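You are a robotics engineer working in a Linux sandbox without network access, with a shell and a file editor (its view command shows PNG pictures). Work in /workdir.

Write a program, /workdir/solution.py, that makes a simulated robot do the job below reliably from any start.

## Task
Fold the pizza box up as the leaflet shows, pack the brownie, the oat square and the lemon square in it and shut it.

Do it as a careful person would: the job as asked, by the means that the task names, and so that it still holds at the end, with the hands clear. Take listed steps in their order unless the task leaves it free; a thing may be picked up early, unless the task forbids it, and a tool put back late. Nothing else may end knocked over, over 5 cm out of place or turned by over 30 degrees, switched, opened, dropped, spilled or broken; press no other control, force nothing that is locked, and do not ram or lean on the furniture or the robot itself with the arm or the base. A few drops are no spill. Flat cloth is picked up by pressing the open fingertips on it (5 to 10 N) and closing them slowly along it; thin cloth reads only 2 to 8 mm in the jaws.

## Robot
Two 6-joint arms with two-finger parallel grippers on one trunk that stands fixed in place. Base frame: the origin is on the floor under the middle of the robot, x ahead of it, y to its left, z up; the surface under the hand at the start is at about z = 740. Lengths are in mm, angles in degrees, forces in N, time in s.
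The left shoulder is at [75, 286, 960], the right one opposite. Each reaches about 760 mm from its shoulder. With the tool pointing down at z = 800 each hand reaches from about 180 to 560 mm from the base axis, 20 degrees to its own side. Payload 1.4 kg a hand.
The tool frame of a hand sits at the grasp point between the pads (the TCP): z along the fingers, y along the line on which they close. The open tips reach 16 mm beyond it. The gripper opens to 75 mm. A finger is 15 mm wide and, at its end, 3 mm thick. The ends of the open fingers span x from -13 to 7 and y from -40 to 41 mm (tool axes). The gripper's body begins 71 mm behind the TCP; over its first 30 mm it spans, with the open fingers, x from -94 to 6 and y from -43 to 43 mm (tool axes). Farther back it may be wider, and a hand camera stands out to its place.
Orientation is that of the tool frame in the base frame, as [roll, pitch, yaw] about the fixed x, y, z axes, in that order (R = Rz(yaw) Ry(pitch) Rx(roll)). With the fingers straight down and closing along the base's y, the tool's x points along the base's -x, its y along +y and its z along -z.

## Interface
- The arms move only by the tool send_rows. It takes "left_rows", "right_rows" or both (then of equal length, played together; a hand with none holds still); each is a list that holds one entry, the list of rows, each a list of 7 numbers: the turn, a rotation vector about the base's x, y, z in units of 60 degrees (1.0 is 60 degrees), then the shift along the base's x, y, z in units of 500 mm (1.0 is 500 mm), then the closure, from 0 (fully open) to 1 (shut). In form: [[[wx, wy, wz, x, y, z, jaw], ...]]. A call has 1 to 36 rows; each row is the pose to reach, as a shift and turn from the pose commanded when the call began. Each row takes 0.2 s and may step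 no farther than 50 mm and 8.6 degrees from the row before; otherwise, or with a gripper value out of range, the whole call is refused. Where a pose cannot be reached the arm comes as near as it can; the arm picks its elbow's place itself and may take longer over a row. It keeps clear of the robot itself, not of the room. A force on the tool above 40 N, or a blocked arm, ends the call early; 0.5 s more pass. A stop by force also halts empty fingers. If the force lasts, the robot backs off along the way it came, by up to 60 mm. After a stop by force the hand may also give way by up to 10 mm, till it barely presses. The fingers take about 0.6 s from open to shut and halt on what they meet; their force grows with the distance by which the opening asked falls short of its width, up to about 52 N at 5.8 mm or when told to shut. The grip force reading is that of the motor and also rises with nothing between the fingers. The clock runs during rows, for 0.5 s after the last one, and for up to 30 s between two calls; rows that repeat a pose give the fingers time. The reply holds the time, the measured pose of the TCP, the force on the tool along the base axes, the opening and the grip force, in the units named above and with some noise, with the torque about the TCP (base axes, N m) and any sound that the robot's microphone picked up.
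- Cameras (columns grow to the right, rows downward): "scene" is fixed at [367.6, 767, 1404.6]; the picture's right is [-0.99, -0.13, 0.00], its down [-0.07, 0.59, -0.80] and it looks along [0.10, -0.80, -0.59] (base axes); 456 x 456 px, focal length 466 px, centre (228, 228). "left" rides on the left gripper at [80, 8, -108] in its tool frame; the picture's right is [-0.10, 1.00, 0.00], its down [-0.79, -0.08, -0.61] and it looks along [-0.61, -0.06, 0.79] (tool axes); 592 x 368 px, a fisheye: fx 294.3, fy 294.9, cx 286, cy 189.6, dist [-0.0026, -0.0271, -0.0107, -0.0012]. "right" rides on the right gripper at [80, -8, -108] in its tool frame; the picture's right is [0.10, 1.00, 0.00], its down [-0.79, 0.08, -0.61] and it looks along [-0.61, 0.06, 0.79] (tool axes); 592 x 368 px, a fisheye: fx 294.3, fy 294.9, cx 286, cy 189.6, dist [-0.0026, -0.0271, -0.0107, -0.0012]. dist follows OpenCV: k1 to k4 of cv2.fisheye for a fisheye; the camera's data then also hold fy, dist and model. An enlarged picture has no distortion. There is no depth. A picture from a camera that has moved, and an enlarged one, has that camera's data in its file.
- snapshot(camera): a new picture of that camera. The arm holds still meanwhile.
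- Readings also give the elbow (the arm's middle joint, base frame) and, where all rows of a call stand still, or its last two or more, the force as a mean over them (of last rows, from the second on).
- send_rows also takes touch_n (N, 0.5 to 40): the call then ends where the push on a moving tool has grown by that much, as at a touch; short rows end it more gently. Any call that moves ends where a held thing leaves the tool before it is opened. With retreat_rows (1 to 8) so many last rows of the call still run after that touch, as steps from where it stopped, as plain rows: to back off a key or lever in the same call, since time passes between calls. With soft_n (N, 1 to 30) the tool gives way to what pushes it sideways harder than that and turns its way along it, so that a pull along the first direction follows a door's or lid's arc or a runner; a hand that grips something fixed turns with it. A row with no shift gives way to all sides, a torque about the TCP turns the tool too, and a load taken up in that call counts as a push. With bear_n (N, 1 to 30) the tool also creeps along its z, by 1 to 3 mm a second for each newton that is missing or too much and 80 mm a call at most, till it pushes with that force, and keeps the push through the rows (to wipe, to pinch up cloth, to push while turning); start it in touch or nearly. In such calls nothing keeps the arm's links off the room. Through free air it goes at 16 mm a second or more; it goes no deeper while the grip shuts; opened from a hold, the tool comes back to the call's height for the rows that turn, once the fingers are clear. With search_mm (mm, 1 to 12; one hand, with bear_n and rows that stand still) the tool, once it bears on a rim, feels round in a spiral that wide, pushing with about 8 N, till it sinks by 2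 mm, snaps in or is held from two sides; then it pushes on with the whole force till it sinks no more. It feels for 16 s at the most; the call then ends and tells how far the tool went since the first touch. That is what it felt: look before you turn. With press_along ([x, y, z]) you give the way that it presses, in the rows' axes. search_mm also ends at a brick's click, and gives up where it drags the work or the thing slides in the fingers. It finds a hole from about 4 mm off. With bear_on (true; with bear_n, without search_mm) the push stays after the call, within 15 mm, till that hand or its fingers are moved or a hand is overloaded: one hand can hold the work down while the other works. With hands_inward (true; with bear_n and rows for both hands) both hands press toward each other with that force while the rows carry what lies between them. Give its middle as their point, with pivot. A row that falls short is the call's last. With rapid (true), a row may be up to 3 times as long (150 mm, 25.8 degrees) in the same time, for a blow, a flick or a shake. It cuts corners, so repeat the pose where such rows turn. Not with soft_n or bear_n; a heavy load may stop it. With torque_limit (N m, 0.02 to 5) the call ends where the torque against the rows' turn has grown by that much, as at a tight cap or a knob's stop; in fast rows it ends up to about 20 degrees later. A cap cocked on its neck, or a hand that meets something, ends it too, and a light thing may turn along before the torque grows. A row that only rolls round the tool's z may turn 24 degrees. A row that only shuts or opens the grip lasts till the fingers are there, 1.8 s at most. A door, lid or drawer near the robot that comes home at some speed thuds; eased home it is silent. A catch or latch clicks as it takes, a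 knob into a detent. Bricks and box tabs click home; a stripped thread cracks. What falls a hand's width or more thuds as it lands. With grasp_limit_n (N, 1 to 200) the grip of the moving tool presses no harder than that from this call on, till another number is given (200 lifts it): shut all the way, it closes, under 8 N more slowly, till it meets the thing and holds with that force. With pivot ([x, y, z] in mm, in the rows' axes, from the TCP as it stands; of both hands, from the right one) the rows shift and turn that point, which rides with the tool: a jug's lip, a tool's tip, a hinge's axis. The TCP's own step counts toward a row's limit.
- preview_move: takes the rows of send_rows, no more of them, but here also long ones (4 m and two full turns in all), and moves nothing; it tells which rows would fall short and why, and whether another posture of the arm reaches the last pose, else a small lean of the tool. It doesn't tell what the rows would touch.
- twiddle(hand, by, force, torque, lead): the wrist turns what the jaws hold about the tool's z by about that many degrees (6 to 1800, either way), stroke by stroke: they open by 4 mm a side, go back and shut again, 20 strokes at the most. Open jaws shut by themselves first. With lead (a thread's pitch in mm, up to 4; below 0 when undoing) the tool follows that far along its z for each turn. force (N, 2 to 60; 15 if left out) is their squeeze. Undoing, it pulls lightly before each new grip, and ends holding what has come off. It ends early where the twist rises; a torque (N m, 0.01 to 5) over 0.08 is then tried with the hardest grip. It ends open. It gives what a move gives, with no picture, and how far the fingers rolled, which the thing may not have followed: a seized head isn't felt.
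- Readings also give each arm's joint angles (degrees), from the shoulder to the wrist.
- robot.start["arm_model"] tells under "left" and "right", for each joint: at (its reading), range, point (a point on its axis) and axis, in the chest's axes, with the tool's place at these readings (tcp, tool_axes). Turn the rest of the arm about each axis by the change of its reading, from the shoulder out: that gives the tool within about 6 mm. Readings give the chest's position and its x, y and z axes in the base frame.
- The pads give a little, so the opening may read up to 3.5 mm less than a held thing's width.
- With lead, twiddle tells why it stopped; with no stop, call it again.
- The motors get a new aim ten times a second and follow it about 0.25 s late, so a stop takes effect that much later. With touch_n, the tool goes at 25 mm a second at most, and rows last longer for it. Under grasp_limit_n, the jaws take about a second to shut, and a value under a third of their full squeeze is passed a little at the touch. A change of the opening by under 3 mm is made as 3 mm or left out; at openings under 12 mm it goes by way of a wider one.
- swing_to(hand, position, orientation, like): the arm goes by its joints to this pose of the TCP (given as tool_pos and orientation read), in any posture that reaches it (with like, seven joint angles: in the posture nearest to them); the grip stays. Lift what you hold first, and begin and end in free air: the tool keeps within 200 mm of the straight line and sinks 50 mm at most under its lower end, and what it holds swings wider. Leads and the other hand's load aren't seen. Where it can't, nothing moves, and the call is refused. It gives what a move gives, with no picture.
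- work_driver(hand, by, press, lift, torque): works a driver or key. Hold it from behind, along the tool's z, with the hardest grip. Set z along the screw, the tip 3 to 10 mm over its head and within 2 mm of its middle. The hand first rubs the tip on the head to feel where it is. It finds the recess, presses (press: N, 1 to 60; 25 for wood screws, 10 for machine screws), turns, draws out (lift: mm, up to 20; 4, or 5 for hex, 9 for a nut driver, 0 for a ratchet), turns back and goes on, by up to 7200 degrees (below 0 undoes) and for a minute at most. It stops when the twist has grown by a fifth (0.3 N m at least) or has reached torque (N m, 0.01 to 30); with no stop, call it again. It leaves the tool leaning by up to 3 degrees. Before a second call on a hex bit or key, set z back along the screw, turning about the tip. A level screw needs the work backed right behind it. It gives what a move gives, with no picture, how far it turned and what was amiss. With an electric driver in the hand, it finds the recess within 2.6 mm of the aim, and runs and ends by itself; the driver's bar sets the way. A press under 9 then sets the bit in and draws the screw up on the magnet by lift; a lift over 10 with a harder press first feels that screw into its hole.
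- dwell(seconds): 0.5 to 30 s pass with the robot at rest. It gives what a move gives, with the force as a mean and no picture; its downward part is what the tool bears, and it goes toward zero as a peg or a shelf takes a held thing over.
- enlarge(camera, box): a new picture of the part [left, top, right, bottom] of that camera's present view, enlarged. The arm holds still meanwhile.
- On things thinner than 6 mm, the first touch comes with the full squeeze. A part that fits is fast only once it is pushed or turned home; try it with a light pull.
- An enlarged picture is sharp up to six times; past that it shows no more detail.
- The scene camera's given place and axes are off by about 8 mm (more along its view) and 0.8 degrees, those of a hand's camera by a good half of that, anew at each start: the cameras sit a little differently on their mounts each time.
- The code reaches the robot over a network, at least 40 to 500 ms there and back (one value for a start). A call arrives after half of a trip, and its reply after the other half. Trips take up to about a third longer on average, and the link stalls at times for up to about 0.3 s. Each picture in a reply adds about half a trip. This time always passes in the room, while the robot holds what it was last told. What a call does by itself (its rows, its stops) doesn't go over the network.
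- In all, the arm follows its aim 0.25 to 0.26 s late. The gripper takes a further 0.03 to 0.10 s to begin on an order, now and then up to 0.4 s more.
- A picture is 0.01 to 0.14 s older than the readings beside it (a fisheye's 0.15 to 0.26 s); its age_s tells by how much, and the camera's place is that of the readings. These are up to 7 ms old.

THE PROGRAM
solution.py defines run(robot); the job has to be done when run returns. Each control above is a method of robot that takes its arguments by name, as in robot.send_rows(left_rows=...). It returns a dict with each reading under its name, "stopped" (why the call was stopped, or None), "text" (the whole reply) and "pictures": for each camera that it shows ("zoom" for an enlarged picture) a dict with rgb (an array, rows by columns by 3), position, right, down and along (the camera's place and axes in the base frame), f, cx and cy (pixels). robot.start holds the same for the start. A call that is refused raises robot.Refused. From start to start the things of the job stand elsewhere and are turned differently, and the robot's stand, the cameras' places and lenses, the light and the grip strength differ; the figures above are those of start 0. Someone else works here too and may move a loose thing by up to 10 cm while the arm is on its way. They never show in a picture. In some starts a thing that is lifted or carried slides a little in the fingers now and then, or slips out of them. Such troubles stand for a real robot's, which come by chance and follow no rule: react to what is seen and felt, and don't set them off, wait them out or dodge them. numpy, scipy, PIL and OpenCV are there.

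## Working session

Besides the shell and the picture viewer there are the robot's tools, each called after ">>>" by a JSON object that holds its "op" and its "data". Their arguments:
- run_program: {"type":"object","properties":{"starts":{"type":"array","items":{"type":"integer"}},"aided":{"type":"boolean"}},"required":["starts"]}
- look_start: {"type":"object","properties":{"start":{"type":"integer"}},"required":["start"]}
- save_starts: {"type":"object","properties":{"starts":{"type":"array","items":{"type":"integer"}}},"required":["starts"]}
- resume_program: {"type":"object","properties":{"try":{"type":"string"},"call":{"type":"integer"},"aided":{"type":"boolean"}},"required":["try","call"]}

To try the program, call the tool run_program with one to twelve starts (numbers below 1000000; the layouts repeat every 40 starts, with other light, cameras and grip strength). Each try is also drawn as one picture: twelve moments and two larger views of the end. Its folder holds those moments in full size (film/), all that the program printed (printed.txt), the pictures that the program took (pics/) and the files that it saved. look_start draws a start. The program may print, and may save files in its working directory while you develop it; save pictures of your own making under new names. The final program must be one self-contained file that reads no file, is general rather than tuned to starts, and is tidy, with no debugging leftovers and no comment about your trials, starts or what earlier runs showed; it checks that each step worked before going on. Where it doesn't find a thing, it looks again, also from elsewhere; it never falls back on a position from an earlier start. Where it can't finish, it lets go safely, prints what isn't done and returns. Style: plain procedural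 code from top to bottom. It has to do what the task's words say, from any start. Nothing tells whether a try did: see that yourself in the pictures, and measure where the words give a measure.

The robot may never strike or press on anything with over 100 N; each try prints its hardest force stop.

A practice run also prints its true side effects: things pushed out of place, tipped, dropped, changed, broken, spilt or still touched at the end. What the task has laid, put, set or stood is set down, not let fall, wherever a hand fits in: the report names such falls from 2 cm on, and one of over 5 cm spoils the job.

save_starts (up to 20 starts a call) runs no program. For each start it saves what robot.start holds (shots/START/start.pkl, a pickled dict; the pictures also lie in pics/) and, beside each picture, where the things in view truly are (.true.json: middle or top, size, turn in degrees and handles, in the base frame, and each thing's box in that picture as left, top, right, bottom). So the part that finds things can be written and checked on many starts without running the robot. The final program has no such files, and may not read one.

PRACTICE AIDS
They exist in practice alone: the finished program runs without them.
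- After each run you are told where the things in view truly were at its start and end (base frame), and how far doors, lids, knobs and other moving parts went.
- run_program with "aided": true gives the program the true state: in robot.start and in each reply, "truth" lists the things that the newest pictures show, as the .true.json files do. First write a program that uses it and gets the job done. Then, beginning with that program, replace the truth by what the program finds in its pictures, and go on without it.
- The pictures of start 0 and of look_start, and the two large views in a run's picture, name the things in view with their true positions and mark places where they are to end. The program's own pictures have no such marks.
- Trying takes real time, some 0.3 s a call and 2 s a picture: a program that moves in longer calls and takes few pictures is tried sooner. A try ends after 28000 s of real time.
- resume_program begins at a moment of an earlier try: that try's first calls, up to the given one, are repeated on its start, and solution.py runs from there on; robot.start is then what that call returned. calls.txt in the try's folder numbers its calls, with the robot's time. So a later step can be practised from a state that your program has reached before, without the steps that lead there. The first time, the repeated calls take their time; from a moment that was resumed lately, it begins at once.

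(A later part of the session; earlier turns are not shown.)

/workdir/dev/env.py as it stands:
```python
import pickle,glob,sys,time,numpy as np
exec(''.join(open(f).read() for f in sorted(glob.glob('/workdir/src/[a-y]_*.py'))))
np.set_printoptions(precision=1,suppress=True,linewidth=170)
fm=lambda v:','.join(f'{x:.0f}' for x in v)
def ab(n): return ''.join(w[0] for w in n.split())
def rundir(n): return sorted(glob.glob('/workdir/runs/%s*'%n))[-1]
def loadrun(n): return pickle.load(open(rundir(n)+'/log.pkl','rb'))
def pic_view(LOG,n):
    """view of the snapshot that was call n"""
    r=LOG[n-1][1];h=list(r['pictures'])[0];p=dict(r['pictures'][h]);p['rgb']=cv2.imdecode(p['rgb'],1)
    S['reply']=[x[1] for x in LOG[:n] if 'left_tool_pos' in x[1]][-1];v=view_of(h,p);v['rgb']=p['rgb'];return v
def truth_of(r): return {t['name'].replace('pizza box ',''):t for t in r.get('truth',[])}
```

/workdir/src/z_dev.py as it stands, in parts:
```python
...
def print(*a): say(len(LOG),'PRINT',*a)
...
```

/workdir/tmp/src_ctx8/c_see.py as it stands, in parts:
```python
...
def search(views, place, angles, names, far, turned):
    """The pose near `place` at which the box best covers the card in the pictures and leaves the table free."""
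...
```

>>> {"op": "run_program", "data": {"starts": [1,3,10,15,20,24,31,36,38], "aided": true}}

```text
start 1: the program ran to its end; ended at 719 s after 282 calls; force stops 4, the hardest at 40 N; side effects: none; picture: runs/060_start1/film.png
truly, at the start (base frame, mm): pizza box middle [383.0, 165.0, 741.0], turned -89.0 degrees; brownie middle [553.0, -256.0, 761.0], turned 12.0 degrees; pizza box inside top [385.0, 165.0, 743.0], turned -89.0 degrees; oat square middle [540.0, -167.0, 761.0], turned 2.0 degrees; lemon square middle [527.0, -78.0, 761.0], turned 11.0 degrees; pizza box right front ear middle [277.0, 63.0, 741.0], turned to -0.0 degrees (shut 90.0, open 0.0); pizza box front wall middle [278.0, 163.0, 741.0], turned to -0.0 degrees (shut 90.0, open 0.0); pizza box right side middle [384.0, 64.0, 741.0], turned to -0.0 degrees (shut 90.0, open 0.0); pizza box wall top middle [251.0, 163.0, 741.0], turned to -0.0 degrees (shut 90.0, open 0.0); pizza box inner wall middle [224.0, 163.0, 741.0], turned to -0.0 degrees (shut 90.0, open 0.0); pizza box left front ear middle [275.0, 263.0, 741.0], turned to -0.0 degrees (shut 90.0, open 0.0); pizza box left side middle [382.0, 265.0, 741.0], turned to -0.0 degrees (shut 90.0, open 0.0); blue tray middle [414.0, -488.0, 755.0], turned -90.0 degrees; pizza box right back ear middle [489.0, 66.0, 741.0], turned to 0.0 degrees (shut 90.0, open 0.0); pizza box back wall middle [488.0, 166.0, 741.0], turned to -0.0 degrees (shut 90.0, open 0.0); pizza box left back ear middle [487.0, 266.0, 741.0], turned to 0.0 degrees (shut 90.0, open 0.0)
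truly, at the end (base frame, mm): pizza box middle [414.0, 106.0, 741.0], turned -79.0 degrees; brownie middle [553.0, -256.0, 761.0], turned 12.0 degrees; pizza box inside top [415.0, 106.0, 743.0], turned -79.0 degrees; oat square middle [540.0, -167.0, 761.0], turned 2.0 degrees; lemon square middle [527.0, -78.0, 761.0], turned 11.0 degrees; pizza box left side middle [399.0, 183.0, 765.0], turned to 84.5 degrees (shut 90.0, open 0.0); pizza box left front ear middle [294.0, 163.0, 765.0], turned to 1.6 degrees (shut 90.0, open 0.0); pizza box left back ear middle [501.0, 206.0, 764.0], turned to -8.5 degrees (shut 90.0, open 0.0); pizza box right side middle [428.0, 28.0, 765.0], turned to 83.2 degrees (shut 90.0, open 0.0); pizza box front wall middle [310.0, 86.0, 741.0], turned to -0.0 degrees (shut 90.0, open 0.0); pizza box wall top middle [284.0, 82.0, 742.0], turned to 0.4 degrees (shut 90.0, open 0.0); pizza box back wall middle [517.0, 125.0, 741.0], turned to 0.0 degrees (shut 90.0, open 0.0); pizza box right front ear middle [324.0, 4.0, 764.0], turned to -7.7 degrees (shut 90.0, open 0.0); pizza box inner wall middle [258.0, 77.0, 742.0], turned to 0.3 degrees (shut 90.0, open 0.0); pizza box right back ear middle [532.0, 44.0, 764.0], turned to -7.5 degrees (shut 90.0, open 0.0); carbon cartridge middle [398.0, 424.0, 790.0], turned -85.0 degrees
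truly, parts that move: pizza box right front ear turns from 90 (shut) to 0 (open) degrees: -0 at the start, -23.4 to 0.4 on the way, -7.7 at the end; pizza box front wall turns from 90 (shut) to 0 (open) degrees: -0 at the start, -1.6 to 0.6 on the way, -0 at the end; pizza box right side turns from 90 (shut) to 0 (open) degrees: -0 at the start, -0 to 147.3 on the way, 83.2 at the end; pizza box wall top turns from 90 (shut) to 0 (open) degrees: -0 at the start, -0.2 to 0.9 on the way, 0.4 at the end; pizza box inner wall turns from 90 (shut) to 0 (open) degrees: -0 at the start, -0.1 to 0.5 on the way, 0.3 at the end; pizza box left front ear turns from 90 (shut) to 0 (open) degrees: -0 at the start, -23.1 to 9 on the way, 1.6 at the end; pizza box left side turns from 90 (shut) to 0 (open) degrees: -0 at the start, -0 to 147.1 on the way, 84.5 at the end; pizza box right back ear turns from 90 (shut) to 0 (open) degrees: 0 at the start, -23.7 to 0.4 on the way, -7.5 at the end

start 3: the program ran to its end; ended at 739 s after 251 calls; force stops 0; side effects: none; picture: runs/060_start3/film.png
truly, at the start (base frame, mm): pizza box middle [342.0, 179.0, 741.0], turned -86.0 degrees; brownie middle [588.0, -155.0, 761.0], turned 32.0 degrees; pizza box inside top [344.0, 179.0, 743.0], turned -86.0 degrees; oat square middle [547.0, -75.0, 761.0], turned 22.0 degrees; lemon square middle [505.0, 5.0, 761.0], turned 31.0 degrees; pizza box left side middle [335.0, 279.0, 741.0], turned to -0.0 degrees (shut 90.0, open 0.0); blue tray middle [364.0, -388.0, 755.0], turned -90.0 degrees; pizza box front wall middle [237.0, 172.0, 741.0], turned to -0.0 degrees (shut 90.0, open 0.0); pizza box left front ear middle [228.0, 271.0, 741.0], turned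 to -0.0 degrees (shut 90.0, open 0.0); pizza box back wall middle [447.0, 186.0, 741.0], turned to -0.0 degrees (shut 90.0, open 0.0); pizza box left back ear middle [439.0, 286.0, 741.0], turned to 0.0 degrees (shut 90.0, open 0.0); pizza box wall top middle [210.0, 170.0, 741.0], turned to -0.0 degrees (shut 90.0, open 0.0); sponge rack middle [264.0, -600.0, 769.0], turned -87.0 degrees; pizza box right side middle [349.0, 79.0, 741.0], turned to -0.0 degrees (shut 90.0, open 0.0); pizza box inner wall middle [184.0, 168.0, 741.0], turned to -0.0 degrees (shut 90.0, open 0.0); pizza box right front ear middle [242.0, 72.0, 741.0], turned to -0.0 degrees (shut 90.0, open 0.0)
truly, at the end (base frame, mm): pizza box middle [408.0, 172.0, 742.0], turned -95.0 degrees; brownie middle [588.0, -155.0, 761.0], turned 31.0 degrees; pizza box inside top [410.0, 171.0, 743.0], turned -95.0 degrees; oat square middle [547.0, -75.0, 761.0], turned 21.0 degrees; lemon square middle [505.0, 4.0, 761.0], turned 30.0 degrees; pizza box right front ear middle [295.0, 96.0, 765.0], turned to -13.2 degrees (shut 90.0, open 0.0); pizza box left front ear middle [307.0, 257.0, 765.0], turned to 1.8 degrees (shut 90.0, open 0.0); pizza box front wall middle [303.0, 180.0, 742.0], turned to -0.0 degrees (shut 90.0, open 0.0); pizza box wall top middle [276.0, 182.0, 742.0], turned to 0.9 degrees (shut 90.0, open 0.0); pizza box right side middle [401.0, 94.0, 765.0], turned to 86.1 degrees (shut 90.0, open 0.0); pizza box left side middle [414.0, 249.0, 765.0], turned to 86.0 degrees (shut 90.0, open 0.0); pizza box inner wall middle [250.0, 184.0, 742.0], turned to 0.3 degrees (shut 90.0, open 0.0); carbon cartridge middle [339.0, 495.0, 790.0], turned -90.0 degrees; pizza box right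 back ear middle [505.0, 81.0, 765.0], turned to -8.5 degrees (shut 90.0, open 0.0); pizza box back wall middle [513.0, 163.0, 741.0], turned to 0.0 degrees (shut 90.0, open 0.0); pizza box left back ear middle [519.0, 245.0, 765.0], turned to -10.0 degrees (shut 90.0, open 0.0)
truly, parts that move: pizza box left side turns from 90 (shut) to 0 (open) degrees: -0 at the start, -0 to 148.6 on the way, 86 at the end; pizza box front wall turns from 90 (shut) to 0 (open) degrees: -0 at the start, -1.5 to 0.5 on the way, -0 at the end; pizza box left front ear turns from 90 (shut) to 0 (open) degrees: -0 at the start, -26.6 to 8.6 on the way, 1.8 at the end; pizza box back wall turns from 90 (shut) to 0 (open) degrees: -0 at the start, -0.3 to 0.3 on the way, 0 at the end; pizza box left back ear turns from 90 (shut) to 0 (open) degrees: 0 at the start, -26.9 to 0.3 on the way, -10 at the end; pizza box wall top turns from 90 (shut) to 0 (open) degrees: -0 at the start, -0.1 to 1.2 on the way, 0.9 at the end; pizza box right side turns from 90 (shut) to 0 (open) degrees: -0 at the start, -0 to 149.6 on the way, 86.1 at the end; pizza box inner wall turns from 90 (shut) to 0 (open) degrees: -0 at the start, -0 to 0.3 on the way, 0.3 at the end

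start 10: the program ran to its end; ended at 648 s after 243 calls; force stops 1, the hardest at 40 N; side effects: none; picture: runs/060_start10/film.png
truly, at the start (base frame, mm): pizza box middle [360.0, 176.0, 741.0], turned -114.0 degrees; brownie middle [458.0, -213.0, 761.0], turned 53.0 degrees; pizza box inside top [362.0, 175.0, 743.0], turned -114.0 degrees; oat square middle [390.0, -154.0, 761.0], turned 43.0 degrees; lemon square middle [322.0, -96.0, 761.0], turned 52.0 degrees; serving board middle [390.0, -154.0, 746.0], turned 49.0 degrees; pizza box right side middle [320.0, 84.0, 741.0], turned to -0.0 degrees (shut 90.0, open 0.0); pizza box right back ear middle [416.0, 43.0, 741.0], turned to 0.0 degrees (shut 90.0, open 0.0); pizza box right front ear middle [222.0, 128.0, 741.0], turned to -0.0 degrees (shut 90.0, open 0.0); pizza box front wall middle [264.0, 218.0, 741.0], turned to -0.0 degrees (shut 90.0, open 0.0); pizza box wall top middle [239.0, 229.0, 741.0], turned to -0.0 degrees (shut 90.0, open 0.0); pizza box inner wall middle [215.0, 240.0, 741.0], turned to 0.0 degrees (shut 90.0, open 0.0); pizza box back wall middle [457.0, 134.0, 741.0], turned to -0.0 degrees (shut 90.0, open 0.0); pizza box right lid wing middle [515.0, 10.0, 741.0], turned to 0.0 degrees (shut 90.0, open 0.0); pizza box left side middle [401.0, 268.0, 741.0], turned to -0.0 degrees (shut 90.0, open 0.0); pizza box left front ear middle [302.0, 311.0, 741.0], turned to -0.0 degrees (shut 90.0, open 0.0)
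truly, at the end (base frame, mm): pizza box middle [421.0, 123.0, 742.0], turned -82.0 degrees; brownie middle [458.0, -213.0, 761.0], turned 53.0 degrees; pizza box inside top [423.0, 123.0, 743.0], turned -82.0 degrees; oat square middle [390.0, -154.0, 761.0], turned 43.0 degrees; lemon square middle [322.0, -96.0, 761.0], turned 52.0 degrees; pizza box left front ear middle [304.0, 185.0, 765.0], turned to 1.7 degrees (shut 90.0, open 0.0); pizza box front wall middle [316.0, 109.0, 742.0], turned to -0.0 degrees (shut 90.0, open 0.0); pizza box wall top middle [290.0, 105.0, 742.0], turned to 0.6 degrees (shut 90.0, open 0.0); pizza box inner wall middle [264.0, 102.0, 742.0], turned to 0.2 degrees (shut 90.0, open 0.0); pizza box right front ear middle [326.0, 25.0, 764.0], turned to -10.8 degrees (shut 90.0, open 0.0); pizza box left side middle [410.0, 200.0, 765.0], turned to 85.0 degrees (shut 90.0, open 0.0); pizza box right side middle [431.0, 45.0, 765.0], turned to 84.8 degrees (shut 90.0, open 0.0); carbon cartridge middle [339.0, 395.0, 790.0], turned -90.0 degrees; seal ring middle [299.0, 543.0, 762.0], turned -90.0 degrees; pizza box left back ear middle [513.0, 219.0, 764.0], turned to -9.7 degrees (shut 90.0, open 0.0); pizza box back wall middle [525.0, 136.0, 741.0], turned to 0.0 degrees (shut 90.0, open 0.0)
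truly, parts that move: pizza box right side turns from 90 (shut) to 0 (open) degrees: -0 at the start, -0 to 149 on the way, 84.8 at the end; pizza box right back ear turns from 90 (shut) to 0 (open) degrees: 0 at the start, -27.9 to 0.5 on the way, -11.1 at the end; pizza box right front ear turns from 90 (shut) to 0 (open) degrees: -0 at the start, -27.8 to 0.4 on the way, -10.8 at the end; pizza box front wall turns from 90 (shut) to 0 (open) degrees: -0 at the start, -2.2 to 0.5 on the way, -0 at the end; pizza box wall top turns from 90 (shut) to 0 (open) degrees: -0 at the start, -0.1 to 2 on the way, 0.6 at the end; pizza box inner wall turns from 90 (shut) to 0 (open) degrees: 0 at the start, 0 to 0.4 on the way, 0.2 at the end; pizza box back wall turns from 90 (shut) to 0 (open) degrees: -0 at the start, -0 to 0.5 on the way, 0 at the end; pizza box right lid wing turns from 90 (shut) to 0 (open) degrees: 0 at the start, 0 to 0.3 on the way, 0.3 at the end

start 15: the program ran to its end; ended at 499 s after 196 calls; force stops 1, the hardest at 40 N; side effects: none; picture: runs/060_start15/film.png
truly, at the start (base frame, mm): pizza box middle [402.0, 86.0, 741.0], turned -104.0 degrees; brownie middle [443.0, -268.0, 761.0], turned -84.0 degrees; pizza box inside top [404.0, 86.0, 743.0], turned -104.0 degrees; oat square middle [533.0, -264.0, 761.0], turned -94.0 degrees; lemon square middle [623.0, -261.0, 761.0], turned -85.0 degrees; pizza box front wall middle [300.0, 111.0, 741.0], turned to -0.0 degrees (shut 90.0, open 0.0); pizza box wall top middle [274.0, 117.0, 741.0], turned to -0.0 degrees (shut 90.0, open 0.0); pizza box right front ear middle [274.0, 14.0, 741.0], turned to -0.0 degrees (shut 90.0, open 0.0); pizza box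 inner wall middle [248.0, 123.0, 741.0], turned to 0.0 degrees (shut 90.0, open 0.0); pizza box right side middle [379.0, -11.0, 741.0], turned to -0.0 degrees (shut 90.0, open 0.0); pizza box left front ear middle [321.0, 209.0, 741.0], turned to -0.0 degrees (shut 90.0, open 0.0); pizza box left side middle [426.0, 183.0, 741.0], turned to -0.0 degrees (shut 90.0, open 0.0); carbon cartridge middle [339.0, 295.0, 790.0], turned -90.0 degrees; pizza box back wall middle [505.0, 61.0, 741.0], turned to -0.0 degrees (shut 90.0, open 0.0); pizza box right back ear middle [481.0, -36.0, 741.0], turned to 0.0 degrees (shut 90.0, open 0.0); mineral cartridge middle [424.0, 295.0, 790.0], turned -90.0 degrees
truly, at the end (base frame, mm): pizza box middle [405.0, 29.0, 742.0], turned -67.0 degrees; brownie middle [443.0, -268.0, 761.0], turned -84.0 degrees; pizza box inside top [407.0, 30.0, 743.0], turned -67.0 degrees; oat square middle [533.0, -264.0, 761.0], turned -94.0 degrees; lemon square middle [623.0, -261.0, 761.0], turned -85.0 degrees; pizza box left side middle [374.0, 102.0, 765.0], turned to 83.9 degrees (shut 90.0, open 0.0); pizza box left front ear middle [276.0, 59.0, 765.0], turned to 1.3 degrees (shut 90.0, open 0.0); pizza box front wall middle [309.0, -12.0, 742.0], turned to 0.0 degrees (shut 90.0, open 0.0); pizza box wall top middle [284.0, -23.0, 742.0], turned to 0.3 degrees (shut 90.0, open 0.0); pizza box left back ear middle [469.0, 146.0, 765.0], turned to -5.6 degrees (shut 90.0, open 0.0); carbon cartridge middle [339.0, 295.0, 790.0], turned -90.0 degrees; pizza box inner wall middle [260.0, -34.0, 742.0], turned to 1.1 degrees (shut 90.0, open 0.0); pizza box right side middle [437.0, -44.0, 765.0], turned to 80.6 degrees (shut 90.0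, open 0.0); pizza box right front ear middle [339.0, -87.0, 765.0], turned to -0.5 degrees (shut 90.0, open 0.0); seal ring middle [299.0, 443.0, 762.0], turned -90.0 degrees; pizza box back wall middle [502.0, 71.0, 742.0], turned to -0.0 degrees (shut 90.0, open 0.0)
truly, parts that move: pizza box front wall turns from 90 (shut) to 0 (open) degrees: -0 at the start, -1.5 to 0.5 on the way, 0 at the end; pizza box wall top turns from 90 (shut) to 0 (open) degrees: -0 at the start, -0.1 to 0.5 on the way, 0.3 at the end; pizza box right front ear turns from 90 (shut) to 0 (open) degrees: -0 at the start, -10.2 to 0.4 on the way, -0.5 at the end; pizza box inner wall turns from 90 (shut) to 0 (open) degrees: 0 at the start, 0 to 1.1 on the way, 1.1 at the end; pizza box right side turns from 90 (shut) to 0 (open) degrees: -0 at the start, -0 to 141.8 on the way, 80.6 at the end; pizza box left front ear turns from 90 (shut) to 0 (open) degrees: -0 at the start, -21.1 to 6.2 on the way, 1.3 at the end; pizza box left side turns from 90 (shut) to 0 (open) degrees: -0 at the start, -0 to 145.7 on the way, 83.9 at the end; pizza box back wall turns from 90 (shut) to 0 (open) degrees: -0 at the start, -0 to 0.3 on the way, -0 at the end

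start 20: the program ran to its end; ended at 539 s after 217 calls; force stops 3, the hardest at 40 N; side effects: none; picture: runs/060_start20/film.png
truly, at the start (base frame, mm): pizza box middle [339.0, 153.0, 741.0], turned -100.0 degrees; brownie middle [657.0, -79.0, 761.0], turned 143.0 degrees; pizza box inside top [340.0, 152.0, 743.0], turned -100.0 degrees; oat square middle [599.0, -147.0, 761.0], turned 133.0 degrees; lemon square middle [540.0, -216.0, 761.0], turned 142.0 degrees; pizza box left side middle [357.0, 251.0, 741.0], turned to -0.0 degrees (shut 90.0, open 0.0); pizza box back wall middle [442.0, 134.0, 741.0], turned to -0.0 degrees (shut 90.0, open 0.0); pizza box right side middle [321.0, 54.0, 741.0], turned to 0.0 degrees (shut 90.0, open 0.0); pizza box left back ear middle [460.0, 232.0, 741.0], turned to 0.0 degrees (shut 90.0, open 0.0); pizza box front wall middle [235.0, 172.0, 741.0], turned to -0.0 degrees (shut 90.0, open 0.0); pizza box right back ear middle [424.0, 35.0, 741.0], turned to 0.0 degrees (shut 90.0, open 0.0); pizza box wall top middle [209.0, 177.0, 741.0], turned to -0.0 degrees (shut 90.0, open 0.0); pizza box left front ear middle [251.0, 271.0, 741.0], turned to -0.0 degrees (shut 90.0, open 0.0); pizza box right front ear middle [215.0, 74.0, 741.0], turned to -0.0 degrees (shut 90.0, open 0.0); pizza box inner wall middle [183.0, 182.0, 741.0], turned to -0.0 degrees (shut 90.0, open 0.0); carbon cartridge middle [389.0, 395.0, 790.0], turned -90.0 degrees
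truly, at the end (base frame, mm): pizza box middle [449.0, 92.0, 742.0], turned -81.0 degrees; brownie middle [657.0, -79.0, 761.0], turned 143.0 degrees; pizza box inside top [450.0, 93.0, 743.0], turned -81.0 degrees; oat square middle [599.0, -147.0, 761.0], turned 133.0 degrees; lemon square middle [540.0, -216.0, 761.0], turned 142.0 degrees; pizza box left front ear middle [330.0, 152.0, 765.0], turned to 1.7 degrees (shut 90.0, open 0.0); pizza box left side middle [436.0, 170.0, 765.0], turned to 84.7 degrees (shut 90.0, open 0.0); pizza box front wall middle [345.0, 75.0, 742.0], turned to -0.0 degrees (shut 90.0, open 0.0); pizza box wall top middle [318.0, 71.0, 742.0], turned to 0.6 degrees (shut 90.0, open 0.0); pizza box inner wall middle [292.0, 67.0, 742.0], turned to 0.2 degrees (shut 90.0, open 0.0); pizza box right front ear middle [356.0, -7.0, 764.0], turned to -8.9 degrees (shut 90.0, open 0.0); carbon cartridge middle [389.0, 395.0, 790.0], turned -90.0 degrees; pizza box right side middle [461.0, 15.0, 765.0], turned to 84.3 degrees (shut 90.0, open 0.0); pizza box left back ear middle [538.0, 191.0, 764.0], turned to -8.9 degrees (shut 90.0, open 0.0); seal ring middle [349.0, 543.0, 762.0], turned -90.0 degrees; pizza box back wall middle [553.0, 109.0, 741.0], turned to 0.0 degrees (shut 90.0, open 0.0)
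truly, parts that move: pizza box left side turns from 90 (shut) to 0 (open) degrees: -0 at the start, -0 to 147.7 on the way, 84.7 at the end; pizza box back wall turns from 90 (shut) to 0 (open) degrees: -0 at the start, -0 to 0.5 on the way, 0 at the end; pizza box right side turns from 90 (shut) to 0 (open) degrees: 0 at the start, 0 to 148.5 on the way, 84.3 at the end; pizza box left back ear turns from 90 (shut) to 0 (open) degrees: 0 at the start, -25.3 to 0.4 on the way, -8.9 at the end; pizza box front wall turns from 90 (shut) to 0 (open) degrees: -0 at the start, -1.8 to 0.7 on the way, -0 at the end; pizza box right back ear turns from 90 (shut) to 0 (open) degrees: 0 at the start, -27.8 to 0.4 on the way, -9.1 at the end; pizza box wall top turns from 90 (shut) to 0 (open) degrees: -0 at the start, -0.1 to 0.8 on the way, 0.6 at the end; pizza box left front ear turns from 90 (shut) to 0 (open) degrees: -0 at the start, -25 to 8.9 on the way, 1.7 at the end

start 24: the program ran to its end; ended at 527 s after 205 calls; force stops 0; side effects: none; picture: runs/060_start24/film.png
truly, at the start (base frame, mm): pizza box middle [378.0, 63.0, 741.0], turned -122.0 degrees; brownie middle [414.0, -251.0, 761.0], turned 76.0 degrees; pizza box inside top [380.0, 62.0, 743.0], turned -122.0 degrees; oat square middle [329.0, -223.0, 761.0], turned 66.0 degrees; lemon square middle [243.0, -195.0, 761.0], turned 75.0 degrees; pizza box right front ear middle [234.0, 36.0, 741.0], turned to -0.0 degrees (shut 90.0, open 0.0); pizza box front wall middle [289.0, 120.0, 741.0], turned to -0.0 degrees (shut 90.0, open 0.0); pizza box wall top middle [266.0, 134.0, 741.0], turned to -0.0 degrees (shut 90.0, open 0.0); pizza box inner wall middle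 [244.0, 148.0, 741.0], turned to 0.0 degrees (shut 90.0, open 0.0); pizza box right side middle [324.0, -21.0, 741.0], turned to -0.0 degrees (shut 90.0, open 0.0); serving board middle [329.0, -223.0, 746.0], turned 72.0 degrees; pizza box left front ear middle [341.0, 205.0, 741.0], turned to -0.0 degrees (shut 90.0, open 0.0); pizza box right back ear middle [413.0, -77.0, 741.0], turned to 0.0 degrees (shut 90.0, open 0.0); carbon cartridge middle [289.0, 295.0, 790.0], turned -90.0 degrees; pizza box left side middle [432.0, 148.0, 741.0], turned to -0.0 degrees (shut 90.0, open 0.0); pizza box back wall middle [467.0, 7.0, 741.0], turned to -0.0 degrees (shut 90.0, open 0.0)
truly, at the end (base frame, mm): pizza box middle [358.0, 23.0, 742.0], turned -96.0 degrees; brownie middle [414.0, -251.0, 761.0], turned 76.0 degrees; pizza box inside top [360.0, 23.0, 743.0], turned -96.0 degrees; oat square middle [329.0, -223.0, 761.0], turned 66.0 degrees; lemon square middle [243.0, -195.0, 761.0], turned 75.0 degrees; pizza box left front ear middle [260.0, 111.0, 765.0], turned to 2.3 degrees (shut 90.0, open 0.0); pizza box left side middle [366.0, 101.0, 765.0], turned to 85.7 degrees (shut 90.0, open 0.0); pizza box front wall middle [254.0, 34.0, 742.0], turned to -0.0 degrees (shut 90.0, open 0.0); pizza box wall top middle [227.0, 37.0, 742.0], turned to 0.5 degrees (shut 90.0, open 0.0); carbon cartridge middle [289.0, 295.0, 790.0], turned -90.0 degrees; pizza box inner wall middle [201.0, 40.0, 742.0], turned to 1.0 degrees (shut 90.0, open 0.0); pizza box right front ear middle [243.0, -46.0, 765.0], turned to -3.3 degrees (shut 90.0, open 0.0); pizza box right side middle [350.0, -56.0, 765.0], turned to 82.3 degrees (shut 90.0, open 0.0); pizza box left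 back ear middle [471.0, 94.0, 765.0], turned to -8.9 degrees (shut 90.0, open 0.0); mineral cartridge middle [374.0, 295.0, 790.0], turned -90.0 degrees; seal ring middle [249.0, 443.0, 762.0], turned -90.0 degrees
truly, parts that move: pizza box right front ear turns from 90 (shut) to 0 (open) degrees: -0 at the start, -17.5 to 0.4 on the way, -3.3 at the end; pizza box front wall turns from 90 (shut) to 0 (open) degrees: -0 at the start, -3.9 to 0.3 on the way, -0 at the end; pizza box wall top turns from 90 (shut) to 0 (open) degrees: -0 at the start, -0.1 to 1.2 on the way, 0.5 at the end; pizza box inner wall turns from 90 (shut) to 0 (open) degrees: 0 at the start, 0 to 2 on the way, 1 at the end; pizza box right side turns from 90 (shut) to 0 (open) degrees: -0 at the start, -0 to 144.1 on the way, 82.3 at the end; pizza box left front ear turns from 90 (shut) to 0 (open) degrees: -0 at the start, -27.3 to 12.3 on the way, 2.3 at the end; pizza box right back ear turns from 90 (shut) to 0 (open) degrees: 0 at the start, -17.8 to 0.4 on the way, -3.5 at the end; pizza box left side turns from 90 (shut) to 0 (open) degrees: -0 at the start, -0 to 148.3 on the way, 85.7 at the end

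start 31: the program ran to its end; ended at 646 s after 255 calls; force stops 2, the hardest at 40 N; side effects: none; picture: runs/060_start31/film.png
truly, at the start (base frame, mm): pizza box middle [345.0, 261.0, 741.0], turned -98.0 degrees; brownie middle [495.0, 29.0, 761.0], turned -130.0 degrees; pizza box inside top [347.0, 261.0, 743.0], turned -98.0 degrees; oat square middle [559.0, -33.0, 761.0], turned -140.0 degrees; lemon square middle [624.0, -96.0, 761.0], turned -131.0 degrees; pizza box left side middle [360.0, 360.0, 741.0], turned to -0.0 degrees (shut 90.0, open 0.0); pizza box front wall middle [241.0, 276.0, 741.0], turned to -0.0 degrees (shut 90.0, open 0.0); pizza box left front ear middle [254.0, 376.0, 741.0], turned to -0.0 degrees (shut 90.0, open 0.0); pizza box wall top middle [214.0, 280.0, 741.0], turned to -0.0 degrees (shut 90.0, open 0.0); pizza box back wall middle [449.0, 245.0, 741.0], turned to -0.0 degrees (shut 90.0, open 0.0); pizza box inner wall middle [188.0, 284.0, 741.0], turned to -0.0 degrees (shut 90.0, open 0.0); pizza box right side middle [330.0, 162.0, 741.0], turned to -0.0 degrees (shut 90.0, open 0.0); carbon cartridge middle [339.0, 495.0, 790.0], turned -90.0 degrees; pizza box left back ear middle [463.0, 344.0, 741.0], turned to 0.0 degrees (shut 90.0, open 0.0); pizza box right front ear middle [224.0, 178.0, 741.0], turned to -0.0 degrees (shut 90.0, open 0.0); mineral cartridge middle [424.0, 495.0, 790.0], turned -90.0 degrees
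truly, at the end (base frame, mm): pizza box middle [394.0, 196.0, 742.0], turned -95.0 degrees; brownie middle [495.0, 29.0, 761.0], turned -130.0 degrees; pizza box inside top [395.0, 195.0, 743.0], turned -95.0 degrees; oat square middle [559.0, -34.0, 761.0], turned -140.0 degrees; lemon square middle [624.0, -96.0, 761.0], turned -131.0 degrees; pizza box left front ear middle [293.0, 281.0, 765.0], turned to 2.0 degrees (shut 90.0, open 0.0); pizza box front wall middle [289.0, 204.0, 742.0], turned to -0.0 degrees (shut 90.0, open 0.0); pizza box left side middle [400.0, 273.0, 765.0], turned to 86.0 degrees (shut 90.0, open 0.0); pizza box wall top middle [262.0, 206.0, 742.0], turned to 0.5 degrees (shut 90.0, open 0.0); pizza box right front ear middle [280.0, 123.0, 765.0], turned to -3.6 degrees (shut 90.0, open 0.0); pizza box inner wall middle [235.0, 208.0, 742.0], turned to 0.3 degrees (shut 90.0, open 0.0); pizza box right side middle [387.0, 116.0, 765.0], turned to 82.6 degrees (shut 90.0, open 0.0); carbon cartridge middle [339.0, 495.0, 790.0], turned -90.0 degrees; pizza box left back ear middle [504.0, 270.0, 765.0], turned to -11.0 degrees (shut 90.0, open 0.0); pizza box back wall middle [499.0, 187.0, 741.0], turned to 0.0 degrees (shut 90.0, open 0.0); pizza box right back ear middle [492.0, 107.0, 765.0], turned to -1.5 degrees (shut 90.0, open 0.0)
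truly, parts that move: pizza box left side turns from 90 (shut) to 0 (open) degrees: -0 at the start, -0 to 148.9 on the way, 86 at the end; pizza box front wall turns from 90 (shut) to 0 (open) degrees: -0 at the start, -1.8 to 1.1 on the way, -0 at the end; pizza box left front ear turns from 90 (shut) to 0 (open) degrees: -0 at the start, -28.9 to 8.2 on the way, 2 at the end; pizza box wall top turns from 90 (shut) to 0 (open) degrees: -0 at the start, -0.2 to 1.3 on the way, 0.5 at the end; pizza box back wall turns from 90 (shut) to 0 (open) degrees: -0 at the start, -0.5 to 0.5 on the way, 0 at the end; pizza box inner wall turns from 90 (shut) to 0 (open) degrees: -0 at the start, -0 to 0.4 on the way, 0.3 at the end; pizza box right side turns from 90 (shut) to 0 (open) degrees: -0 at the start, -0 to 143.4 on the way, 82.6 at the end; pizza box left back ear turns from 90 (shut) to 0 (open) degrees: 0 at the start, -29.3 to 0.6 on the way, -11 at the end

start 36: the program ran to its end; ended at 527 s after 194 calls; force stops 1, the hardest at 40 N; side effects: none; picture: runs/060_start36/film.png
truly, at the start (base frame, mm): pizza box middle [371.0, 230.0, 741.0], turned -98.0 degrees; brownie middle [592.0, -175.0, 761.0], turned 42.0 degrees; pizza box inside top [373.0, 230.0, 743.0], turned -98.0 degrees; oat square middle [536.0, -104.0, 761.0], turned 32.0 degrees; lemon square middle [481.0, -33.0, 761.0], turned 41.0 degrees; blue tray middle [364.0, -438.0, 755.0], turned -90.0 degrees; pizza box right front ear middle [251.0, 146.0, 741.0], turned to -0.0 degrees (shut 90.0, open 0.0); pizza box right side middle [357.0, 131.0, 741.0], turned to -0.0 degrees (shut 90.0, open 0.0); pizza box front wall middle [267.0, 245.0, 741.0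], turned to -0.0 degrees (shut 90.0, open 0.0); pizza box wall top middle [240.0, 249.0, 741.0], turned to -0.0 degrees (shut 90.0, open 0.0); pizza box inner wall middle [214.0, 252.0, 741.0], turned to 0.0 degrees (shut 90.0, open 0.0); sponge rack middle [264.0, -650.0, 769.0], turned -87.0 degrees; pizza box left front ear middle [279.0, 344.0, 741.0], turned to -0.0 degrees (shut 90.0, open 0.0); pizza box right back ear middle [461.0, 117.0, 741.0], turned to 0.0 degrees (shut 90.0, open 0.0); pizza box left side middle [385.0, 329.0, 741.0], turned to -0.0 degrees (shut 90.0, open 0.0); pizza box back wall middle [475.0, 215.0, 741.0], turned to -0.0 degrees (shut 90.0, open 0.0)
truly, at the end (base frame, mm): pizza box middle [393.0, 141.0, 741.0], turned -82.0 degrees; brownie middle [596.0, -190.0, 761.0], turned 41.0 degrees; pizza box inside top [395.0, 141.0, 743.0], turned -82.0 degrees; oat square middle [542.0, -118.0, 761.0], turned 31.0 degrees; lemon square middle [488.0, -46.0, 761.0], turned 40.0 degrees; pizza box left side middle [380.0, 235.0, 757.0], turned to 40.2 degrees (shut 90.0, open 0.0); mineral cartridge middle [424.0, 445.0, 790.0], turned -90.0 degrees; carbon cartridge middle [339.0, 445.0, 790.0], turned -90.0 degrees; pizza box left back ear middle [484.0, 249.0, 757.0], turned to 0.2 degrees (shut 90.0, open 0.0); pizza box left front ear middle [274.0, 220.0, 757.0], turned to 0.0 degrees (shut 90.0, open 0.0); sediment cartridge middle [509.0, 445.0, 790.0], turned -90.0 degrees; pizza box back wall middle [497.0, 156.0, 742.0], turned to 0.1 degrees (shut 90.0, open 0.0); gooseneck spout middle [600.0, 445.0, 841.0], turned -90.0 degrees; pizza box front wall middle [289.0, 127.0, 742.0], turned to 0.4 degrees (shut 90.0,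 open 0.0); pizza box left lid wing middle [587.0, 259.0, 742.0], turned to 0.2 degrees (shut 90.0, open 0.0); blue tray middle [364.0, -438.0, 755.0], turned -90.0 degrees
truly, parts that move: pizza box right front ear turns from 90 (shut) to 0 (open) degrees: -0 at the start, -0 to 0.4 on the way, 0.1 at the end; pizza box right side turns from 90 (shut) to 0 (open) degrees: -0 at the start, -0 to 0.3 on the way, 0.3 at the end; pizza box front wall turns from 90 (shut) to 0 (open) degrees: -0 at the start, -0 to 0.6 on the way, 0.4 at the end; pizza box wall top turns from 90 (shut) to 0 (open) degrees: -0 at the start, -0.1 to -0 on the way, -0.1 at the end; pizza box inner wall turns from 90 (shut) to 0 (open) degrees: 0 at the start, 0 to 0 on the way, -0 at the end; pizza box left front ear turns from 90 (shut) to 0 (open) degrees: -0 at the start, -0 to -0 on the way, 0 at the end; pizza box right back ear turns from 90 (shut) to 0 (open) degrees: 0 at the start, 0 to 0.7 on the way, 0.6 at the end; pizza box left side turns from 90 (shut) to 0 (open) degrees: -0 at the start, -0 to 76.5 on the way, 40.2 at the end

start 38: the program ran to its end; ended at 713 s after 279 calls; force stops 3, the hardest at 40 N; side effects: none; picture: runs/060_start38/film.png
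truly, at the start (base frame, mm): pizza box middle [420.0, 211.0, 741.0], turned -76.0 degrees; brownie middle [557.0, -205.0, 761.0], turned 18.0 degrees; pizza box inside top [422.0, 211.0, 743.0], turned -76.0 degrees; oat square middle [535.0, -118.0, 761.0], turned 8.0 degrees; lemon square middle [512.0, -31.0, 761.0], turned 17.0 degrees; pizza box left side middle [396.0, 308.0, 741.0], turned to -0.0 degrees (shut 90.0, open 0.0); pizza box left front ear middle [292.0, 282.0, 741.0], turned to -0.0 degrees (shut 90.0, open 0.0); pizza box front wall middle [318.0, 186.0, 741.0], turned to -0.0 degrees (shut 90.0, open 0.0); pizza box wall top middle [292.0, 179.0, 741.0], turned to -0.0 degrees (shut 90.0, open 0.0); pizza box left back ear middle [498.0, 333.0, 741.0], turned to 0.0 degrees (shut 90.0, open 0.0); mineral cartridge middle [424.0, 445.0, 790.0], turned -90.0 degrees; carbon cartridge middle [339.0, 445.0, 790.0], turned -90.0 degrees; pizza box back wall middle [522.0, 236.0, 741.0], turned to -0.0 degrees (shut 90.0, open 0.0); pizza box inner wall middle [266.0, 173.0, 741.0], turned to 0.0 degrees (shut 90.0, open 0.0); blue tray middle [364.0, -438.0, 755.0], turned -90.0 degrees; pizza box right side middle [444.0, 113.0, 741.0], turned to -0.0 degrees (shut 90.0, open 0.0)
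truly, at the end (base frame, mm): pizza box middle [410.0, 215.0, 742.0], turned -83.0 degrees; brownie middle [557.0, -205.0, 761.0], turned 18.0 degrees; pizza box inside top [411.0, 215.0, 743.0], turned -83.0 degrees; oat square middle [535.0, -118.0, 761.0], turned 8.0 degrees; lemon square middle [512.0, -31.0, 761.0], turned 17.0 degrees; pizza box left front ear middle [293.0, 279.0, 765.0], turned to 1.5 degrees (shut 90.0, open 0.0); pizza box front wall middle [305.0, 202.0, 742.0], turned to -0.0 degrees (shut 90.0, open 0.0); pizza box wall top middle [278.0, 198.0, 742.0], turned to 0.4 degrees (shut 90.0, open 0.0); pizza box left side middle [400.0, 293.0, 765.0], turned to 85.0 degrees (shut 90.0, open 0.0); pizza box inner wall middle [252.0, 195.0, 742.0], turned to 0.3 degrees (shut 90.0, open 0.0); pizza box right front ear middle [314.0, 119.0, 765.0], turned to -8.8 degrees (shut 90.0, open 0.0); pizza box right side middle [419.0, 137.0, 765.0], turned to 84.8 degrees (shut 90.0, open 0.0); carbon cartridge middle [339.0, 445.0, 790.0], turned -90.0 degrees; seal ring middle [299.0, 593.0, 762.0], turned -90.0 degrees; pizza box left back ear middle [503.0, 309.0, 765.0], turned to -7.9 degrees (shut 90.0, open 0.0); pizza box back wall middle [514.0, 228.0, 741.0], turned to 0.0 degrees (shut 90.0, open 0.0)
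truly, parts that move: pizza box left side turns from 90 (shut) to 0 (open) degrees: -0 at the start, -0 to 147.1 on the way, 85 at the end; pizza box left front ear turns from 90 (shut) to 0 (open) degrees: -0 at the start, -23.1 to 8.6 on the way, 1.5 at the end; pizza box front wall turns from 90 (shut) to 0 (open) degrees: -0 at the start, -1.8 to 0.7 on the way, -0 at the end; pizza box wall top turns from 90 (shut) to 0 (open) degrees: -0 at the start, -0.2 to 1.3 on the way, 0.4 at the end; pizza box left back ear turns from 90 (shut) to 0 (open) degrees: 0 at the start, -23.3 to 0.3 on the way, -7.9 at the end; pizza box back wall turns from 90 (shut) to 0 (open) degrees: -0 at the start, -0.2 to 0.4 on the way, 0 at the end; pizza box inner wall turns from 90 (shut) to 0 (open) degrees: 0 at the start, -0.1 to 0.4 on the way, 0.3 at the end; pizza box right side turns from 90 (shut) to 0 (open) degrees: -0 at the start, -0 to 148 on the way, 84.8 at the end
```

```bash
cd /workdir; python3 - <<'E'
import re,glob
for d in sorted(glob.glob('/workdir/runs/060_*')):
    o=[]
    for l in open(d+'/out.txt'):
        if '===== folding the ears' in l: o.append('|'+l.split()[0]);break
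        m=re.search(r'look.* ([lr]s)(-?\d+)/(-?\d+)',l)
        if m: o.append(m[1][0]+m[3])
        if ' drag ' in l: o.append('D')
        if l.startswith('!!'): o.append('!'+('F' if 'force' in l else 'B' if 'block' in l else 'H' if 'held' in l else 'R'))
    print(d[-2:],' '.join(o))
E
grep -A9 -m1 "planned.*" <(sed -n '/===== folding the ears/,$p' runs/060_start3/out.txt) | cut -c1-140; tail -5 runs/060_start36/out.txt | cut -c1-150
```

```text
t1 l35 l37 l37 l54 l76 l84 r6 r35 r35 r36 r38 !F r38 r38 !F r38 !F r39 r56 !F r58 D r77 r84 |212
10 l0 l4 l36 l37 !H l39 !F l42 l56 D l76 l85 r38 r56 r76 r86 |173
15 l8 l39 l58 l77 l84 r35 r55 r76 !F r81 |135
20 l36 l58 l76 l85 r38 !F r38 !F r38 !F r38 r59 r77 r85 |147
24 l8 l37 l59 l76 l86 r4 r37 r53 r76 r83 |144
t3 l38 l56 l77 l86 r10 r37 r38 r38 r39 r56 r78 r87 |147
31 l9 l36 l55 l76 l86 r35 r36 !F r38 !F r44 r57 r76 !H r80 r84 |159
36 l37 l38 l38 !F l37 l38 l39 D l39 D l39 D l39 l39 D l39 D l39 D l40 D l40
38 l35 !F l37 l56 l75 l82 l85 r0 r0 r10 r38 !F r41 !F r41 r60 r77 r82 r85 |191
154 planned left score 23 n3 cpu3 t471 403,181,-90
157 glance r ok before -1,1,0 after -0,2,0
158   . r 45,-112,3 e-2,-0,4 F-2,2,-13 w0.0 | 403,186,-90 
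160 glance l ok before -1,1,0 after -0,1,-0
161   . l -69,-79,28 e-18,-20,-0 F3,2,1 w44.2 | 411,170,-96 lfe7 ls106 rbe-8
162   . l -75,-59,24 e-5,-8,-0 F1,1,-1 w12.9 | 411,169,-97 lfe2 ls96 rbe-6
163   . l -78,-115,73 e-5,0,-0 F1,0,5 w50.1 | 410,172,-96 lfe0 ls86 rbe-9
165   . r 46,-113,73 e-2,3,3 F1,-1,2 w0.0 | 411,173,-96 
167 look BAD r q0.21 d4,29,-7 ls93/86 lfe74/0 | 411,173,-96 
167 => plan_ear -1 -1
  File "solution.py", line 1254, in fold_flap
    raise Unfinished('the %s does not stay folded' % name)
<run_path>.Unfinished: the left side does not stay folded

194 end t526 cpu52 393,141,-82 
```

```bash
cd /workdir; sed -n '/===== folding the sides/,$p' runs/060_start36/out.txt | grep -v "glance\|=>\|PRINT" | sed -n '11,32p' | cut -c1-120; python3 - <<'E'
exec(open('dev/env.py').read())
import re,glob
for d in sorted(glob.glob('/workdir/runs/060_*')):
    L=pickle.load(open(d+'/log.pkl','rb'));lines=open(d+'/out.txt').read().split('\n');o=[];prev=0
    for i,l in enumerate(lines):
        m=re.search(r'look.* ([lr]s)(-?\d+)/(-?\d+)',l)
        if m:
            if 30<prev<46:
                g=[x for x in lines[:i] if 'glance' in x][-1];c=int(g.split()[0]);h='left' if g.split()[2]=='l' else 'right'
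                q=L[c-2][1][h+'_joint angles'];o.append(f"{m[1][0]}{h[0]}{prev}>{m[3]}")
            prev=int(m[3])
        if 'ears' in l: break
    print(d[-2:],' '.join(o))
E
```

```text
58   . l -73,0,3 e-1,3,-0 F-1,-0,-18 w57.6 | 372,233,-98 ls27
59   . l -74,0,3 e-7,2,1 F1,0,-16 w58.5 | 372,233,-98 ls22
60   . l -75,0,3 e-4,5,1 F3,-0,-19 w42.0 | 372,234,-98 
61   . l -73,0,3 e-1,1,-2 F1,0,-14 w38.7 | 372,234,-98 ls76
62   . l -73,0,3 e-1,3,-0 F-1,-0,-18 w57.9 | 372,234,-98 ls37
63   . l -52,0,62 e-2,2,-0 F-0,0,4 w74.8 | 371,231,-97 
65 look l q0.89 d-1,0,-1 ls38/37 | 371,231,-97 
65 planned left score 24 n1 cpu0 t150 372,231,-98
68   . l -44,0,3 e-6,3,1 F5,0,-14 w38.6 | 372,209,-96 ls72
69   . l -44,0,47 e-1,0,-2 F0,-1,-0 w75.0 | 372,209,-96 ls38
71 look l q0.88 d-2,0,-0 ls39/38 | 372,209,-96 
71 planned left score 24 n1 cpu0 t170 372,208,-96
74   . l -44,0,3 e-5,0,2 F5,0,-14 w38.7 | 372,185,-96 ls68
75   . l -44,0,47 e-0,-1,-1 F0,-1,-0 w74.5 | 372,185,-96 ls38
77 look BAD l q0.76 d-2,4,-0 ls43/38 | 372,185,-96 
77 planned left score 24 n1 cpu0 t190 373,184,-96
!! 80 stopped in row 24 (left hand): the force on the tool passed its limit at 40 N (the readings are from after the sto
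81   . l -77,-4,87 e-1,4,-2 F1,-0,4 w73.8 | 373,172,-94 
85 look l q0.88 d-3,1,-0 ls38/37 | 373,172,-94 
85 planned left score 24 n1 cpu0 t209 372,173,-94
88   . l -44,0,3 e-8,-1,1 F6,0,-14 w38.1 | 374,153,-93 ls72
89   . l -44,0,47 e-1,2,-1 F-0,-1,-2 w75.0 | 374,152,-93 ls38
t1 ll35>37 ll37>37 ll37>54 rl35>35 rl35>36 rl36>38 rl38>38 rl38>38 rl38>38 rl38>39 rl39>56
10 ll36>37 ll37>39 ll39>42 ll42>56 rl38>56
15 ll39>58 rl35>55
20 ll36>58 rl38>38 rl38>38 rl38>38 rl38>59
24 ll37>59 rl37>53
t3 ll38>56 rl37>38 rl38>38 rl38>39 rl39>56
31 ll36>55 rl35>36 rl36>38 rl38>44 rl44>57
36 ll37>38 ll38>38 ll38>37 ll37>38 ll38>39 ll39>39 ll39>39 ll39>39 ll39>39 ll39>39 ll39>39 ll39>40 ll40>40
38 ll35>37 ll37>56 rl38>41 rl41>41 rl41>60
```

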